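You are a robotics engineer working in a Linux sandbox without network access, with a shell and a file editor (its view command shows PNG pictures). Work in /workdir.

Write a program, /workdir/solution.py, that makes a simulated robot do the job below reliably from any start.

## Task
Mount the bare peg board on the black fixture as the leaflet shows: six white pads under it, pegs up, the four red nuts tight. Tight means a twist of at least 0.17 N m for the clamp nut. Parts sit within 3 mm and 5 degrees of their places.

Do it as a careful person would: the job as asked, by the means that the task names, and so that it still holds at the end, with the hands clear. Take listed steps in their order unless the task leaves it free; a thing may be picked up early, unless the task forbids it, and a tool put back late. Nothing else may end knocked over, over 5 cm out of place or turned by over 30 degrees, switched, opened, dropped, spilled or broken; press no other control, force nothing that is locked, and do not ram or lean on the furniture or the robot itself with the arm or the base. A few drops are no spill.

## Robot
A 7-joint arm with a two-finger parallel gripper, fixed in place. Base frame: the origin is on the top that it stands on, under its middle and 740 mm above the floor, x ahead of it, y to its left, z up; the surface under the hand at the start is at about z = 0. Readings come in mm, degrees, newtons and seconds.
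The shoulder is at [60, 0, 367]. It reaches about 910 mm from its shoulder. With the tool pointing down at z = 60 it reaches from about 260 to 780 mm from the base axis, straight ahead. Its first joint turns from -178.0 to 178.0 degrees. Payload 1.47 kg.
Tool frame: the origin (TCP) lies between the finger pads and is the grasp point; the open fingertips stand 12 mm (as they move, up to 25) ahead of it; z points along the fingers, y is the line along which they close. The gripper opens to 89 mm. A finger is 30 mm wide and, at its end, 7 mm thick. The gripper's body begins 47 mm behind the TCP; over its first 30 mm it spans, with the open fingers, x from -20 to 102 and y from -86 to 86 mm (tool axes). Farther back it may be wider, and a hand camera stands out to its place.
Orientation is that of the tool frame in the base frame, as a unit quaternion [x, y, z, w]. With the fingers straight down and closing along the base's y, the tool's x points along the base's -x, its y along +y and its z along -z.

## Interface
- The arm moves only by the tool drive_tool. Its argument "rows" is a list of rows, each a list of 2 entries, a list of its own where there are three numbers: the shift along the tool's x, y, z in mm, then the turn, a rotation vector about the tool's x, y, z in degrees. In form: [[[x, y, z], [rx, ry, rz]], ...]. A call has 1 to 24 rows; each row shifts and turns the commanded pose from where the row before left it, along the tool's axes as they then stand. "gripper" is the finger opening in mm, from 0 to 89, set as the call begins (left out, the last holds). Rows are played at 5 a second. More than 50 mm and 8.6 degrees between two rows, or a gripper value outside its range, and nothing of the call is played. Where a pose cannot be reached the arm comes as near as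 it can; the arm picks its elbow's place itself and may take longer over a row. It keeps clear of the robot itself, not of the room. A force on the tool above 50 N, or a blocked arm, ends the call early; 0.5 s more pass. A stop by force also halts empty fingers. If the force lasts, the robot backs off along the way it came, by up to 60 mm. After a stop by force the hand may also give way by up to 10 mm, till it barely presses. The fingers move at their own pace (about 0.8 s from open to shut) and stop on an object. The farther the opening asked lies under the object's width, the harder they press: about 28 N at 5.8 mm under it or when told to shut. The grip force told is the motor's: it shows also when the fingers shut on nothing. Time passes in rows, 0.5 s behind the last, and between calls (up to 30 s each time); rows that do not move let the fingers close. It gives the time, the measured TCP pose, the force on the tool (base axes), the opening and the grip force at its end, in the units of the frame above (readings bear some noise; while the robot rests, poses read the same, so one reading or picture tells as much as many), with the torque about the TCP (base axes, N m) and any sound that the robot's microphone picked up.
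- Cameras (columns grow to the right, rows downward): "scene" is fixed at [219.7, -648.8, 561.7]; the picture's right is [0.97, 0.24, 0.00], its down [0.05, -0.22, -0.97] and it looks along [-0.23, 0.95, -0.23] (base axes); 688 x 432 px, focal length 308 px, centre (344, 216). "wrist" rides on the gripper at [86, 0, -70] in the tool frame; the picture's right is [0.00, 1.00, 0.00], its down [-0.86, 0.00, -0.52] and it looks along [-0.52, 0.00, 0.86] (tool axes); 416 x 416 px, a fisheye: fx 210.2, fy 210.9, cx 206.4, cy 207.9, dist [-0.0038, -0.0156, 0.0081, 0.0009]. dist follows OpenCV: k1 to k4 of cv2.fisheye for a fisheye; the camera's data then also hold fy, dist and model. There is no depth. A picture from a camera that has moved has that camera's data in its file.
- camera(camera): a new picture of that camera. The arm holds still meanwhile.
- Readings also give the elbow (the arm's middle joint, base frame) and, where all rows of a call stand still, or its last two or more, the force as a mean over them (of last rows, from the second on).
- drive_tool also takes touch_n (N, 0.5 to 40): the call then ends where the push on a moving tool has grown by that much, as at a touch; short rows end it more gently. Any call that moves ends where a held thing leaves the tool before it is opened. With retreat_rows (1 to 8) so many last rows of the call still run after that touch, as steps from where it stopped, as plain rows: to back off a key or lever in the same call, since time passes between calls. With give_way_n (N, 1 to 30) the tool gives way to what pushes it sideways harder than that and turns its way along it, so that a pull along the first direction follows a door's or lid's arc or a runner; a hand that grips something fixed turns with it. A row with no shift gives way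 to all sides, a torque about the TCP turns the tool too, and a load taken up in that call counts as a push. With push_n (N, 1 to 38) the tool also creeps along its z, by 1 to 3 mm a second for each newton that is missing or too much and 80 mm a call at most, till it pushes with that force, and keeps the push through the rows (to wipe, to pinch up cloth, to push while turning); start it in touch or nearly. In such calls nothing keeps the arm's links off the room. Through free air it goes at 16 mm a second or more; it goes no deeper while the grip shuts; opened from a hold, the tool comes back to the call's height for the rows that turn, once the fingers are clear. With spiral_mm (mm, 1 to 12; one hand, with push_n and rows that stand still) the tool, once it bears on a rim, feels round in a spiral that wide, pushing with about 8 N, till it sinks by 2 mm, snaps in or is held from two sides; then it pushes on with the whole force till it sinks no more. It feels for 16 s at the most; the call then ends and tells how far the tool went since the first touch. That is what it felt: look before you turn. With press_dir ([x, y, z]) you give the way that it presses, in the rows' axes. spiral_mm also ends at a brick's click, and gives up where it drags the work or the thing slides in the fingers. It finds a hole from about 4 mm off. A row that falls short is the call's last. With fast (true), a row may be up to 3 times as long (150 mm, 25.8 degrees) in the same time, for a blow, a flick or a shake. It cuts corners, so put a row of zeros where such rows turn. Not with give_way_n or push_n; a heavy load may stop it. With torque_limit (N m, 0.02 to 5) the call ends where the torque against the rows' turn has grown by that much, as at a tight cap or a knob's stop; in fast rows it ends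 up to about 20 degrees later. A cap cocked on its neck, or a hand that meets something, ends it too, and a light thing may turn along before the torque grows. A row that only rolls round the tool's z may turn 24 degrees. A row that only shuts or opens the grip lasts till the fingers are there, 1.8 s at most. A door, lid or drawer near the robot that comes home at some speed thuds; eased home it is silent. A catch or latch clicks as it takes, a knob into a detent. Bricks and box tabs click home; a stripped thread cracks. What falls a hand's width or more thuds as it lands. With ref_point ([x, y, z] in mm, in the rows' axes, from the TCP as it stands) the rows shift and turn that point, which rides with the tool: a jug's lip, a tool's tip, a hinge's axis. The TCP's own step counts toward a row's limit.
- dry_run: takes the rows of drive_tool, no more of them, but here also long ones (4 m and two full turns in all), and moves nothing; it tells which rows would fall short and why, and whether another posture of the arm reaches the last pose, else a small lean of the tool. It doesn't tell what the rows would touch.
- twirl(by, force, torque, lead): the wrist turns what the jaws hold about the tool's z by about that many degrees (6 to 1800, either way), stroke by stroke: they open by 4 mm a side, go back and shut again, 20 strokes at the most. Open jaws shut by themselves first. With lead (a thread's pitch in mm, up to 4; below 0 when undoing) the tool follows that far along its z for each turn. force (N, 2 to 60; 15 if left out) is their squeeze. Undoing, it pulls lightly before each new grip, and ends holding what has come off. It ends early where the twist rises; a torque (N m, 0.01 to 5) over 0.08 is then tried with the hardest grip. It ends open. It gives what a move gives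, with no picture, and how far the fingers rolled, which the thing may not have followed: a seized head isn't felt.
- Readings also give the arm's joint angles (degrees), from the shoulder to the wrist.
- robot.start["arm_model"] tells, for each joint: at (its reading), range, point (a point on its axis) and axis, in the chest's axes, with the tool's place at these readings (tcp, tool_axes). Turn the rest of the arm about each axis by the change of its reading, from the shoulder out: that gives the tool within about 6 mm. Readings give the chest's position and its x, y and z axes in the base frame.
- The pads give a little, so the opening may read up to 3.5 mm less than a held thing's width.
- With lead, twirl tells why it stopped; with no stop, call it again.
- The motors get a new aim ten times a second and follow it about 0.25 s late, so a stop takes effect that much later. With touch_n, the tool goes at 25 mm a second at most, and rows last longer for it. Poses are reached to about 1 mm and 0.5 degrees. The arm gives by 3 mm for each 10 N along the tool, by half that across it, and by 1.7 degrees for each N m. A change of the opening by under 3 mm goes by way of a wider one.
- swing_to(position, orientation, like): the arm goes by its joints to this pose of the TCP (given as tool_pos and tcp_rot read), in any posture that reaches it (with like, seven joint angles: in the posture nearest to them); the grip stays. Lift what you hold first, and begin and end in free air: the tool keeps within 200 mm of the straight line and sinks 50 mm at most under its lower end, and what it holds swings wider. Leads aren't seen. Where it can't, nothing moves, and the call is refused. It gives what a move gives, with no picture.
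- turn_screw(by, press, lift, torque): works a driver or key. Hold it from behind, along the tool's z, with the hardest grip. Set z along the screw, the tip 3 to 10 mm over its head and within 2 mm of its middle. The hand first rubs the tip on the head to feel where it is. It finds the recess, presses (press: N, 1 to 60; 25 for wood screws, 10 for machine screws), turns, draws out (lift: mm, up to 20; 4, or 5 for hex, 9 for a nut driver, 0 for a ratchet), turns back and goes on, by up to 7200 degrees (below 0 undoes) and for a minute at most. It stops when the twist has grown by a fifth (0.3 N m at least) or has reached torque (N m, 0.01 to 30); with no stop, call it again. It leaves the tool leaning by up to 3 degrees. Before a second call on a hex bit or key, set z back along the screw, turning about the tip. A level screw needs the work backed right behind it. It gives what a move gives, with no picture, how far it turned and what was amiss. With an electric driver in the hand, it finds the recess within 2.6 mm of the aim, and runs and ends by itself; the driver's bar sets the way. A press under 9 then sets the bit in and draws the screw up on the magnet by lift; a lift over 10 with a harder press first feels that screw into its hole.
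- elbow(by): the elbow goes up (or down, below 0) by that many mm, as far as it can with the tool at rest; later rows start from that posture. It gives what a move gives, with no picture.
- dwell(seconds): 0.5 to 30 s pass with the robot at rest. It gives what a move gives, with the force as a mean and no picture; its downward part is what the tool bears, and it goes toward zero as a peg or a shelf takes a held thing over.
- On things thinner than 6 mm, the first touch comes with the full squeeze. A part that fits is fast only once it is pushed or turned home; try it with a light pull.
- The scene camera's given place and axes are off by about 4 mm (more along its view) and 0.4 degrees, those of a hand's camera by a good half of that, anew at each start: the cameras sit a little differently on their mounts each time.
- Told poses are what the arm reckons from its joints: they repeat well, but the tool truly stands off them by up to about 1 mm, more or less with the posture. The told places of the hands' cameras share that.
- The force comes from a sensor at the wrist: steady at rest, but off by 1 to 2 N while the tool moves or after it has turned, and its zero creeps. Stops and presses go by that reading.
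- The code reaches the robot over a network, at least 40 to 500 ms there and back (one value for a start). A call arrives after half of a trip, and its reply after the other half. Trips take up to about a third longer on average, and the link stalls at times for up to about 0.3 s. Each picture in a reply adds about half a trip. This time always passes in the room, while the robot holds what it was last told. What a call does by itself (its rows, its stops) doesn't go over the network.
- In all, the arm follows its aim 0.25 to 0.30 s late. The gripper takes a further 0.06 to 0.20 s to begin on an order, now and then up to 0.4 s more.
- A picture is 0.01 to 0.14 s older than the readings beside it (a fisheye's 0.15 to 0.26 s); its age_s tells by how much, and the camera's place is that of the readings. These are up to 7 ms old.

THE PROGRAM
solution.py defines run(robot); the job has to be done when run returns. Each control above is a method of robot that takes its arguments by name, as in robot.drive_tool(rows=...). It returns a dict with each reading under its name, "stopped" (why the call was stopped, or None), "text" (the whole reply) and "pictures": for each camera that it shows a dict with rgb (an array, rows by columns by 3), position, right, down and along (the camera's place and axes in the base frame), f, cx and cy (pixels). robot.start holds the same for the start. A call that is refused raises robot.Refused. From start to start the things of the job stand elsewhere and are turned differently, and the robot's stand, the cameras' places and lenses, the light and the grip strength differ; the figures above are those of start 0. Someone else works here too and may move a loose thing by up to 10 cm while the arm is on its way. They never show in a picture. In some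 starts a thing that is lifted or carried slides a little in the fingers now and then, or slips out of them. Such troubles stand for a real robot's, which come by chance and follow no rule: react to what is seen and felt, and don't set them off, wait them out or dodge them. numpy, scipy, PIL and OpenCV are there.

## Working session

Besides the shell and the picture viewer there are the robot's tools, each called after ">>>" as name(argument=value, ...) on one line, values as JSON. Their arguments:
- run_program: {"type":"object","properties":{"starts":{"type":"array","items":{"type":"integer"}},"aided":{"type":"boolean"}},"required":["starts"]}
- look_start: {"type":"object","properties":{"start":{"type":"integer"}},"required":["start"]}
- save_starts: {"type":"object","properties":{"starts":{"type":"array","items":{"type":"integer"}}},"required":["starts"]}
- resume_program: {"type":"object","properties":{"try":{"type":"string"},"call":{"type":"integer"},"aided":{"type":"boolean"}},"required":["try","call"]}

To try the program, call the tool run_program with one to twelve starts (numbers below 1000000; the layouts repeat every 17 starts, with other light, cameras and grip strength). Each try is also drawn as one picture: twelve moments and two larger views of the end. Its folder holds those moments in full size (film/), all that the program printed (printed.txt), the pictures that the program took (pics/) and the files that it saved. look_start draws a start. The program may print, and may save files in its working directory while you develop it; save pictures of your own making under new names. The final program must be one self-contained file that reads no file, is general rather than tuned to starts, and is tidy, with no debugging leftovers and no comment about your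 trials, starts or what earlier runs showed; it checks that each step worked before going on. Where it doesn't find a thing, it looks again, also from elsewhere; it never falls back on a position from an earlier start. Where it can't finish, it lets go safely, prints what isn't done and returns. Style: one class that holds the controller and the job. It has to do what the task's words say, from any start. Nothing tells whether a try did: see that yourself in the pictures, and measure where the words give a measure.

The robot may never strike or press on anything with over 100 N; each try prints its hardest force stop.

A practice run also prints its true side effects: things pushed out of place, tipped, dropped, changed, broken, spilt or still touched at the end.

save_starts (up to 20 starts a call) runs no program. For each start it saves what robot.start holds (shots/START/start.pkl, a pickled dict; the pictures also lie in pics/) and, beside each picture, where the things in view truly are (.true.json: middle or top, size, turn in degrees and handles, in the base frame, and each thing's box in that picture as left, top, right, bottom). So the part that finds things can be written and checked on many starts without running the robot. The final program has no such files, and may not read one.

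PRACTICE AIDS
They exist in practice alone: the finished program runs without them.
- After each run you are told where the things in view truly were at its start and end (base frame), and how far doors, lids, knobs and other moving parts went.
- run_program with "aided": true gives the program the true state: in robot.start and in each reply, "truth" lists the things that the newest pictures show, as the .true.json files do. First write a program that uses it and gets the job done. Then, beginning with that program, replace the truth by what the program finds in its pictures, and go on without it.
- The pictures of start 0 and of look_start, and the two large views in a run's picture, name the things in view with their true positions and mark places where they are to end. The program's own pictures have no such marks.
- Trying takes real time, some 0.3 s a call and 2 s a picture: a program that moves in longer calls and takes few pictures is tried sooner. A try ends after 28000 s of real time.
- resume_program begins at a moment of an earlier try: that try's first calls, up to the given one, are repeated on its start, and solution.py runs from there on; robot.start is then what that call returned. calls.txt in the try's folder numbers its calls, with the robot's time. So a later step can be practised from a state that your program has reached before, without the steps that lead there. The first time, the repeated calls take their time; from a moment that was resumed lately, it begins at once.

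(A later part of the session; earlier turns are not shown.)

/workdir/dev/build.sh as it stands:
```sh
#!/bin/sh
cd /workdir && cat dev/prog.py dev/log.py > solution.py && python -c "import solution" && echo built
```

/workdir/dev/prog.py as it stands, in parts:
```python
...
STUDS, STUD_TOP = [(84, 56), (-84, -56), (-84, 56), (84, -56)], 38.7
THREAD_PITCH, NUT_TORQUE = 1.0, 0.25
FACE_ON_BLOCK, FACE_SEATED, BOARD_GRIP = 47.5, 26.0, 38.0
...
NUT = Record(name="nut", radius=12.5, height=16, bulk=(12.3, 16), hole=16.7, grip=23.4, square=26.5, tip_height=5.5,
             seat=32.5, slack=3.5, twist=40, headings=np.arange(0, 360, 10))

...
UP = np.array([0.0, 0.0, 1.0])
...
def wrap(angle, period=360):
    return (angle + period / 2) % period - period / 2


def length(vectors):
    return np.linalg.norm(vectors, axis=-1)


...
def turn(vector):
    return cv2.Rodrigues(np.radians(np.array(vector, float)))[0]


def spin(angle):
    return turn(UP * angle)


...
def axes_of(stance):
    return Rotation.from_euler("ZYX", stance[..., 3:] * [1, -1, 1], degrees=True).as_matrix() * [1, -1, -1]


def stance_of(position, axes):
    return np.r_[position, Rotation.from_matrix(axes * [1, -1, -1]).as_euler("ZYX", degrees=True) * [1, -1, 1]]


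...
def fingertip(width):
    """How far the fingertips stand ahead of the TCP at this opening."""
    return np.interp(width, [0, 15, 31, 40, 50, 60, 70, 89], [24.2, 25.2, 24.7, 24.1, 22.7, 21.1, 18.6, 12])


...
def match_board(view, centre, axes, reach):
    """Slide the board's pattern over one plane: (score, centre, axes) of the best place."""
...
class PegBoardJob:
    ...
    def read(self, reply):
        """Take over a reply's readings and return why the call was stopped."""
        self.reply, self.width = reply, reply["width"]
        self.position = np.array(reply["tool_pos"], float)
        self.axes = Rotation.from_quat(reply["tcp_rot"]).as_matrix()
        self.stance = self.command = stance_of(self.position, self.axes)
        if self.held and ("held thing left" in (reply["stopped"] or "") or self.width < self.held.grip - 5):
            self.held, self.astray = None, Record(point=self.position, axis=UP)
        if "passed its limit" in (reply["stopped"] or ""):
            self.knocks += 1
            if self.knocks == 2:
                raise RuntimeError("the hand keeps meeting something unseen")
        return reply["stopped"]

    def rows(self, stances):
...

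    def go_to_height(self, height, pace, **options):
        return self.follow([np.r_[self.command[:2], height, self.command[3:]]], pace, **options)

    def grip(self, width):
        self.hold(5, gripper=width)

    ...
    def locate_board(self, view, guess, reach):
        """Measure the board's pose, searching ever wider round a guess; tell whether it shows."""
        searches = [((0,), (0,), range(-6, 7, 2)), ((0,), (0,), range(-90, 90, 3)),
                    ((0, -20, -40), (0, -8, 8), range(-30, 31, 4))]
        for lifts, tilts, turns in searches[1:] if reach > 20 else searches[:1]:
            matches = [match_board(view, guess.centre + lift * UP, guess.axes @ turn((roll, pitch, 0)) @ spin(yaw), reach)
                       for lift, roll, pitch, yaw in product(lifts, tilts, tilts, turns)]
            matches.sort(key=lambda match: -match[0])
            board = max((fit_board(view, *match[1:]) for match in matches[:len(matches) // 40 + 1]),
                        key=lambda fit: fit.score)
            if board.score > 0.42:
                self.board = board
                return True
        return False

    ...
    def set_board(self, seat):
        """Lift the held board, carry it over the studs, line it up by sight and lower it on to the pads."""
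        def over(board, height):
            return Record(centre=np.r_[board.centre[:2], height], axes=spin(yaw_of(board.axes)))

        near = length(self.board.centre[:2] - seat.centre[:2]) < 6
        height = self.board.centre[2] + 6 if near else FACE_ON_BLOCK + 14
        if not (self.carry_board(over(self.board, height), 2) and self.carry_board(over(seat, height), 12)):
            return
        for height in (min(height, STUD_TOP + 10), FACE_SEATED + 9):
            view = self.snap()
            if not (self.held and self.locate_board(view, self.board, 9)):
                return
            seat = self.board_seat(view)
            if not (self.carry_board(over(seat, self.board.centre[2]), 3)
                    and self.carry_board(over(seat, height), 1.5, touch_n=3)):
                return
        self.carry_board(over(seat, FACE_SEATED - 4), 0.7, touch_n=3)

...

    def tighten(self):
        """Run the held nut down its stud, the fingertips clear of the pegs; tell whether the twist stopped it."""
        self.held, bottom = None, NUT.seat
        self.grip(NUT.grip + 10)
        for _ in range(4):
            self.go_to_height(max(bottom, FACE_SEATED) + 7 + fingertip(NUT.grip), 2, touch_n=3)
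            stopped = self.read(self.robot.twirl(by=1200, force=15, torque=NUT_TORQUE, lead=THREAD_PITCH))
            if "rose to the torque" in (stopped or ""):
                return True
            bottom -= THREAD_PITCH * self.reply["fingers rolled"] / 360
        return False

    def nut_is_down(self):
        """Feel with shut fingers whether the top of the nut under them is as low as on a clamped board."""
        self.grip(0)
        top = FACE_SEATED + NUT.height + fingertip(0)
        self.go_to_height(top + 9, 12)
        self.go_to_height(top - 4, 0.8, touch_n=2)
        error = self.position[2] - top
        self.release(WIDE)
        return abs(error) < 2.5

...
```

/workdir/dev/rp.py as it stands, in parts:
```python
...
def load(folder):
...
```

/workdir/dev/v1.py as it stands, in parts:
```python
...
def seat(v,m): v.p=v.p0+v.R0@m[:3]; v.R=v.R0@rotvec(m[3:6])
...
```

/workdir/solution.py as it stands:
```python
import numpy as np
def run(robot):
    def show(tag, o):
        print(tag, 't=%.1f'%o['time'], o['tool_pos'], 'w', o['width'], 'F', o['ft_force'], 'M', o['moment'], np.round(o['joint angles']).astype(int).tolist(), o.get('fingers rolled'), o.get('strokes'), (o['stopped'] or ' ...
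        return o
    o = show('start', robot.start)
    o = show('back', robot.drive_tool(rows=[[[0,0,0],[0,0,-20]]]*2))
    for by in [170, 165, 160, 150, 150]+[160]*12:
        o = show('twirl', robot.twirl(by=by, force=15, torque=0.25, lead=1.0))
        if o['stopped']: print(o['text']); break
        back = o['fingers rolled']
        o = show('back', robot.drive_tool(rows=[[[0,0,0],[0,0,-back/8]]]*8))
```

>>> resume_program(try="025_start13", call=289, aided=true)

```text
start 13: the program ran to its end; ended at 893 s after 28 calls; force stops 0; side effects: none; picture: runs/027_start13/film.png
truly, at the start (base frame, mm): spacer pad middle [292.0, 125.0, 7.0], turned -20.0 degrees; spacer pad middle [237.0, 15.0, 7.0], turned 165.0 degrees; spacer pad middle [457.0, 273.0, 7.0], turned -83.0 degrees; spacer pad middle [335.0, 199.0, 7.0], turned -172.0 degrees; spacer pad middle [526.0, 154.0, 7.0], turned 28.0 degrees; spacer pad middle [444.0, -132.0, 7.0], turned 0.0 degrees; bare peg board middle [216.0, -194.0, 47.0], turned -135.0 degrees; clamp nut middle [357.0, -171.0, 8.0], turned -111.0 degrees; clamp nut middle [587.0, 133.0, 8.0], turned -116.0 degrees; clamp nut middle [252.0, -275.0, 8.0], turned 146.0 degrees; clamp nut middle [173.0, -274.0, 8.0], turned 105.0 degrees; brown led block middle [633.0, 329.0, 13.0], turned -135.0 degrees
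truly, at the end (base frame, mm): spacer pad middle [430.0, 19.0, 19.0], turned -15.0 degrees; spacer pad middle [509.0, 20.0, 19.0], turned 165.0 degrees; spacer pad middle [390.0, -99.0, 19.0], turned -135.0 degrees; spacer pad middle [391.0, -20.0, 19.0], turned 165.0 degrees; spacer pad middle [429.0, 99.0, 19.0], turned 45.0 degrees; spacer pad middle [311.0, -20.0, 19.0], turned -135.0 degrees; bare peg board middle [410.0, 0.0, 26.0], turned -135.0 degrees; clamp nut middle [430.0, 99.0, 34.0], turned -61.0 degrees; clamp nut middle [390.0, -99.0, 34.0], turned -125.0 degrees; clamp nut middle [311.0, -20.0, 34.0], turned -141.0 degrees; clamp nut middle [173.0, -274.0, 8.0], turned 105.0 degrees; fixture leaflet middle [598.0, -181.0, 133.0], turned -136.0 degrees
10.1, -20.2, 63.1] w 37.8 F [-0.7, -0.5, -0.8] M [0.07, -0.08, -0.01] [-14, 8, 3, 170, -24, 2, -63] None None 
twirl t=812.4 [311.2, -20.0, 62.8] w 37.8 F [-0.7, -0.2, -1.3] M [0.04, -0.09, 0.0] [17, 9, -11, 169, 35, 3, 56] 160.0 2 
back t=814.6 [311.2, -19.5, 62.6] w 37.8 F [-0.9, -0.2, -1.2] M [0.04, -0.15, -0.01] [-16, 8, 5, 170, -25, 2, -62] None None 
twirl t=822.7 [310.9, -20.2, 62.0] w 38.1 F [-0.6, -0.4, -0.9] M [0.08, -0.09, -0.01] [14, 9, -8, 169, 36, 2, 55] 160.0 2 
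back t=824.9 [310.6, -20.4, 62.1] w 38.1 F [-0.8, 0.0, -0.8] M [0.01, -0.12, 0.01] [-16, 8, 4, 170, -27, 2, -61] None None 
twirl t=833.1 [310.8, -19.3, 61.9] w 36.5 F [-0.6, -0.4, -0.7] M [0.07, -0.09, -0.01] [14, 9, -8, 169, 34, 2, 57] 160.0 2 
back t=835.3 [310.6, -19.5, 62.2] w 36.5 F [-0.4, 0.1, -0.8] M [0.0, -0.04, -0.01] [-17, 8, 4, 170, -29, 2, -59] None None 
twirl t=843.4 [310.9, -20.2, 62.3] w 38.1 F [-0.2, -0.5, -0.9] M [0.09, -0.03, -0.01] [12, 9, -7, 170, 33, 2, 57] 160.0 2 
back t=845.6 [310.8, -20.0, 62.2] w 38.1 F [0.0, -0.3, -0.4] M [0.04, -0.01, -0.02] [-18, 8, 5, 170, -29, 1, -59] None None 
twirl t=853.7 [310.7, -19.8, 62.8] w 35.5 F [-0.4, -0.3, -0.9] M [0.05, -0.07, -0.01] [13, 8, -8, 170, 32, 2, 58] 160.0 2 
back t=855.9 [310.5, -20.0, 62.1] w 35.5 F [-0.6, -0.1, -0.9] M [0.05, -0.08, -0.02] [-18, 8, 6, 170, -29, 2, -59] None None 
twirl t=864.0 [310.9, -19.8, 62.2] w 38.1 F [-0.2, -0.5, -0.5] M [0.07, -0.02, -0.01] [12, 9, -7, 170, 32, 2, 58] 160.0 2 
back t=866.4 [310.5, -19.8, 62.2] w 38.1 F [-0.9, -0.3, -0.9] M [0.03, -0.12, -0.01] [-18, 8, 4, 170, -31, 2, -57] None None 
twirl t=874.5 [310.9, -19.8, 61.9] w 36.5 F [-0.3, -0.3, -0.4] M [0.06, -0.05, -0.01] [12, 9, -8, 170, 31, 2, 59] 160.0 2 
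back t=876.7 [311.3, -20.3, 62.5] w 36.5 F [-0.1, -0.3, -0.7] M [0.04, -0.01, -0.01] [-18, 8, 4, 170, -32, 2, -57] None None 
twirl t=893.4 [311.2, -20.1, 62.6] w 37.8 F [-0.6, 0.1, -0.1] M [-0.02, -0.09, -0.01] [-1, 8, -1, 171, 10, 1, 16] 126.0 3 the twist at the wrist rose to the torque asked for
time: 893.4
tool_pos: [311.2, -20.1, 62.6]
tcp_rot: [0.97, -0.242, -0.001, -0.001]
ft_force: [-0.6, 0.1, -0.1]
mean force: [-0.4, 0.13, -0.15]
moment: [-0.02, -0.09, -0.01]
width: 37.8
grip_force: 0.0
joint angles: [-0.8, 7.8, -0.9, 170.8, 9.7, 1.4, 16.5]
elbow: [151.9, -2.0, 650.2]
chest position: [-0.1, -0.0, 367.0]
chest axes: [[1.0, 0.0, 0.0], [0.0, 1.0, 0.0], [0.0, 0.0, 1.0]]
fingers rolled: 126.0
strokes: 3
stopped: the twist at the wrist rose to the torque asked for
```

```bash
cd /workdir; head -14 runs/027_start13/printed.txt | cut -c1-200; grep -h "^<fit_plate plate" runs/*/printed.txt | awk '{print int($4/10+.5)*10, int($5/10+.5)*10}' | sort | uniq -c | head -0; python - <<'E'
import json,glob,numpy as np
for s in range(17):
    names={}
    for f in sorted(glob.glob(f'/workdir/shots/{s}/pics/*.true.json')):
        d=json.load(open(f))
        for t in d['things']:
            if t['name'] not in ('spacer pad','clamp nut'): names[t['name']]=(t['centre'],t['yaw'])
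        other={k:v for k,v in d.items() if k not in('things','time_s')}
    print(s,names, str(other)[:200])
E
```

```text
start t=740.2 [311.0, -20.1, 64.1] w 33.6 F [-0.1, -0.1, 0.0] M [0.01, -0.02, 0.0] [6, 8, -5, 171, 19, 2, -53] None None 
back t=741.2 [310.6, -19.8, 64.0] w 33.6 F [-0.5, -0.2, -0.2] M [0.03, -0.07, 0.0] [-2, 7, -2, 171, 3, 1, -81] None None 
twirl t=749.6 [310.9, -20.2, 64.9] w 35.5 F [-0.2, -0.3, -0.9] M [0.06, -0.04, -0.01] [28, 9, -20, 168, 44, 4, 59] 170.0 2 
back t=751.8 [310.8, -20.2, 65.5] w 35.5 F [-0.3, -0.4, -0.3] M [0.06, -0.05, -0.01] [-11, 7, 3, 171, -13, 2, -71] None None 
twirl t=760.5 [311.0, -19.5, 64.2] w 37.1 F [-0.3, -0.4, -1.3] M [0.08, -0.06, -0.02] [23, 9, -16, 169, 41, 4, 56] 165.0 2 
back t=762.7 [310.9, -19.3, 64.7] w 37.1 F [-0.5, -0.6, -0.6] M [0.09, -0.08, -0.01] [-12, 7, 3, 171, -16, 2, -68] None None 
twirl t=771.0 [311.1, -20.2, 63.7] w 38.1 F [-0.6, -0.2, -0.9] M [0.04, -0.09, -0.01] [20, 8, -14, 169, 38, 4, 53] 160.0 2 
back t=773.1 [310.6, -20.1, 64.0] w 38.1 F [-0.6, -0.9, -0.5] M [0.13, -0.11, -0.02] [-13, 7, 3, 171, -20, 2, -66] None None 
twirl t=781.3 [310.8, -19.7, 63.9] w 35.5 F [-0.4, -0.1, -0.4] M [0.02, -0.07, 0.0] [17, 8, -11, 170, 34, 2, 47] 150.0 2 
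back t=783.5 [310.9, -19.9, 63.8] w 35.5 F [-0.6, -0.3, -1.1] M [0.05, -0.1, -0.02] [-16, 8, 5, 170, -21, 2, -65] None None 
twirl t=791.6 [311.3, -20.0, 63.2] w 38.1 F [-0.3, -0.5, -0.6] M [0.09, -0.05, -0.01] [16, 8, -11, 170, 33, 3, 48] 150.0 2 
back t=793.9 [310.7, -19.0, 63.1] w 38.1 F [-0.2, -0.1, -0.9] M [0.04, -0.02, -0.01] [-16, 8, 5, 171, -22, 2, -64] None None 
twirl t=802.0 [311.3, -20.0, 62.7] w 37.8 F [-0.2, -0.5, -1.0] M [0.08, -0.03, 0.0] [18, 9, -12, 169, 36, 3, 55] 160.0 2 
back t=804.3 [310.1, -20.2, 63.1] w 37.8 F [-0.7, -0.5, -0.8] M [0.07, -0.08, -0.01] [-14, 8, 3, 170, -24, 2, -63] None None 
0 {'bare peg board': ([735.0, 240.0, 47.0], 0.0)} {}
1 {'bare peg board': ([785.0, 290.0, 47.0], 0.0), 'four-stud bridge': ([120.0, 335.0, 12.0], 0.0), 'brown led block': ([120.0, 215.0, 13.0], 0.0), 'three-stud bridge': ([65.0, 320.0, 12.0], 0.0), 'fixture leaflet': ([579.0, 561.0, 133.0], 4.0), 'black resistor block': ([65.0, 425.0, 12.0], 0.0)} {}
2 {'bare peg board': ([685.0, 290.0, 47.0], 0.0)} {}
3 {'bare peg board': ([685.0, 290.0, 47.0], 0.0), 'fixture leaflet': ([550.0, 540.0, 133.0], -1.0), 'four-stud bridge': ([20.0, 335.0, 12.0], 0.0), 'brown led block': ([20.0, 215.0, 13.0], 0.0)} {}
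4 {'bare peg board': ([240.0, -685.0, 47.0], -90.0)} {}
5 {'bare peg board': ([685.0, 290.0, 47.0], 0.0)} {}
6 {'bare peg board': ([654.0, -315.0, 47.0], -45.0), 'fixture leaflet': ([675.0, 69.0, 133.0], -45.0), 'four-stud bridge': ([216.0, 187.0, 12.0], -45.0), 'black resistor block': ([240.0, 290.0, 12.0], -45.0), 'brown led block': ([131.0, 103.0, 13.0], -45.0), 'three-stud bridge': ([166.0, 216.0, 12.0], -45.0)} {}
7 {'bare peg board': ([835.0, 240.0, 47.0], 0.0), 'brown led block': ([170.0, 165.0, 13.0], 0.0), 'three-stud bridge': ([115.0, 165.0, 12.0], 0.0), 'four-stud bridge': ([170.0, 285.0, 12.0], 0.0)} {}
8 {'bare peg board': ([685.0, 290.0, 47.0], 0.0), 'black resistor block': ([-35.0, 425.0, 12.0], 0.0), 'four-stud bridge': ([20.0, 335.0, 12.0], 0.0), 'three-stud bridge': ([-35.0, 320.0, 12.0], 0.0), 'yellow lamp block': ([-90.0, 325.0, 23.0], 0.0), 'brown led block': ([20.0, 215.0, 13.0], 0.0)} {}
9 {'bare peg board': ([685.0, 290.0, 47.0], 0.0)} {}
10 {'bare peg board': ([835.0, 240.0, 47.0], 0.0)} {}
11 {'bare peg board': ([785.0, 290.0, 47.0], 0.0), 'four-stud bridge': ([120.0, 335.0, 12.0], 0.0), 'black resistor block': ([65.0, 425.0, 12.0], 0.0), 'three-stud bridge': ([65.0, 320.0, 12.0], 0.0), 'brown led block': ([120.0, 215.0, 13.0], 0.0), 'yellow lamp block': ([10.0, 325.0, 23.0], 0.0)} {}
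12 {'bare peg board': ([785.0, 240.0, 47.0], 0.0)} {}
13 {'bare peg board': ([216.0, -194.0, 47.0], -135.0), 'brown led block': ([633.0, 329.0, 13.0], -135.0)} {}
14 {'bare peg board': ([689.0, -279.0, 47.0], -45.0), 'four-stud bridge': ([251.0, 223.0, 12.0], -45.0), 'fixture leaflet': ([710.0, 79.0, 133.0], -44.0), 'brown led block': ([166.0, 138.0, 13.0], -45.0), 'three-stud bridge': ([202.0, 251.0, 12.0], -45.0), 'black resistor block': ([276.0, 325.0, 12.0], -45.0)} {}
15 {'bare peg board': ([785.0, 240.0, 47.0], 0.0), 'fixture leaflet': ([572.0, 499.0, 133.0], 1.0)} {}
16 {'bare peg board': ([685.0, 290.0, 47.0], 0.0), 'brown led block': ([20.0, 215.0, 13.0], 0.0)} {}
```

```bash
cd /workdir; cp dev/prog.py dev/prog_v5.py; python - <<'E'
p='/workdir/dev/prog.py'; s=open(p).read()
def rep(a,b):
    global s
    assert s.count(a)==1,(s.count(a),a); s=s.replace(a,b)
rep('THREAD_PITCH, NUT_TORQUE = 1.0, 0.25','THREAD_PITCH, NUT_TORQUE, STROKE = 1.0, 0.25, 200')
rep('seat=32.5, slack=3.5, twist=40,','seat=32.5, slack=3.5, twist=STROKE / 2,')
a=s.index('    def tighten(self):'); b=s.index('    def nut_is_down(self):')
s=s[:a]+'''    def tighten(self):
        """Run the held nut down its stud; tell whether the twist stopped it.

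        The strokes keep the wrist well off its stops, and the fingertips sink with the nut but stay clear of the pegs.
        """
        self.held, start, bottom = None, self.command.copy(), NUT.seat
        self.grip(NUT.grip + 10)
        for _ in range(20):
            start[2] = max(bottom, FACE_SEATED) + 7 + fingertip(NUT.grip)
            self.roll_to(start)
            stopped = self.read(self.robot.twirl(by=STROKE, force=15, torque=NUT_TORQUE, lead=THREAD_PITCH))
            if "rose to the torque" in (stopped or ""):
                return True
            if stopped:
                self.grip(NUT.grip + 10)
            bottom -= THREAD_PITCH * self.reply["fingers rolled"] / 360
        return False

'''+s[b:]
rep('''            stopped = self.read(self.robot.twirl(by=STROKE, force=15, torque=NUT_TORQUE, lead=THREAD_PITCH))
            if "rose to the torque" in (stopped or ""):
                return True
            if stopped:
                self.grip(NUT.grip + 10)
            bottom -= THREAD_PITCH * self.reply["fingers rolled"] / 360
''','''            stopped = self.read(self.robot.twirl(by=STROKE, force=15, torque=NUT_TORQUE, lead=THREAD_PITCH))
            if "rose to the torque" in (stopped or ""):
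                return True
            bottom -= THREAD_PITCH * self.reply["fingers rolled"] / 360
            if stopped:
                self.grip(NUT.grip + 10)
''')
rep('''    def go_to_height(self, height, pace, **options):''','''    def roll_to(self, stance):
        """Roll the upright hand back to a nearby stance in quick rows."""
        angle = wrap(stance[3] - self.command[3] - STROKE / 2) + STROKE / 2
        count = int(abs(angle) // 23) + 1
        self.command = stance_of(self.command[:3], axes_of(self.command) @ spin(-angle))
        self.read(self.robot.drive_tool(rows=[[[0, 0, 0], [0, 0, -angle / count]]] * count + self.rows([stance])))

    def go_to_height(self, height, pace, **options):''')
rep('if self.knocks == 2:','if self.knocks == 3:')
rep('''        near = length(self.board.centre[:2] - seat.centre[:2]) < 6
        height = self.board.centre[2] + 6 if near else FACE_ON_BLOCK + 14''','''        on_studs = length(self.board.centre[:2] - seat.centre[:2]) < 6
        height = self.board.centre[2] + 6 if on_studs else FACE_ON_BLOCK + 14''')
rep('''            matches = [match_board(view, guess.centre + lift * UP, guess.axes @ turn((roll, pitch, 0)) @ spin(yaw), reach)
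                       for lift, roll, pitch, yaw in product(lifts, tilts, tilts, turns)]
''','''            frames = [guess.axes @ turn((roll, pitch, 0)) @ spin(yaw) for roll, pitch, yaw in product(tilts, tilts, turns)]
            matches = [match_board(view, guess.centre + lift * UP, axes, reach) for lift in lifts for axes in frames]
''')
rep('''            frames = [guess.axes @ turn((roll, pitch, 0)) @ spin(yaw) for roll, pitch, yaw in product(tilts, tilts, turns)]
''','''            frames = [guess.axes @ turn((x, y, 0)) @ spin(yaw) for x, y, yaw in product(tilts, tilts, turns)]
''')
open(p,'w').write(s)
E
awk 'length>120{print FILENAME": "FNR": "length}' dev/prog.py; python -m pyflakes dev/prog.py 2>&1 | head; python - <<'E'
import ast,re
s=open('/workdir/dev/prog.py').read(); t=ast.parse(s)
names=[n.name for n in ast.walk(t) if isinstance(n,ast.FunctionDef)]+[x.id for n in t.body if isinstance(n,ast.Assign) for tt in n.targets for x in ast.walk(tt) if isinstance(x,ast.Name)]
print([n for n in names if len(re.findall(r'\b'+n+r'\b',s))<2])
E
sh dev/build.sh
```

```text
python3.13: No module named pyflakes
['__init__']
built
```

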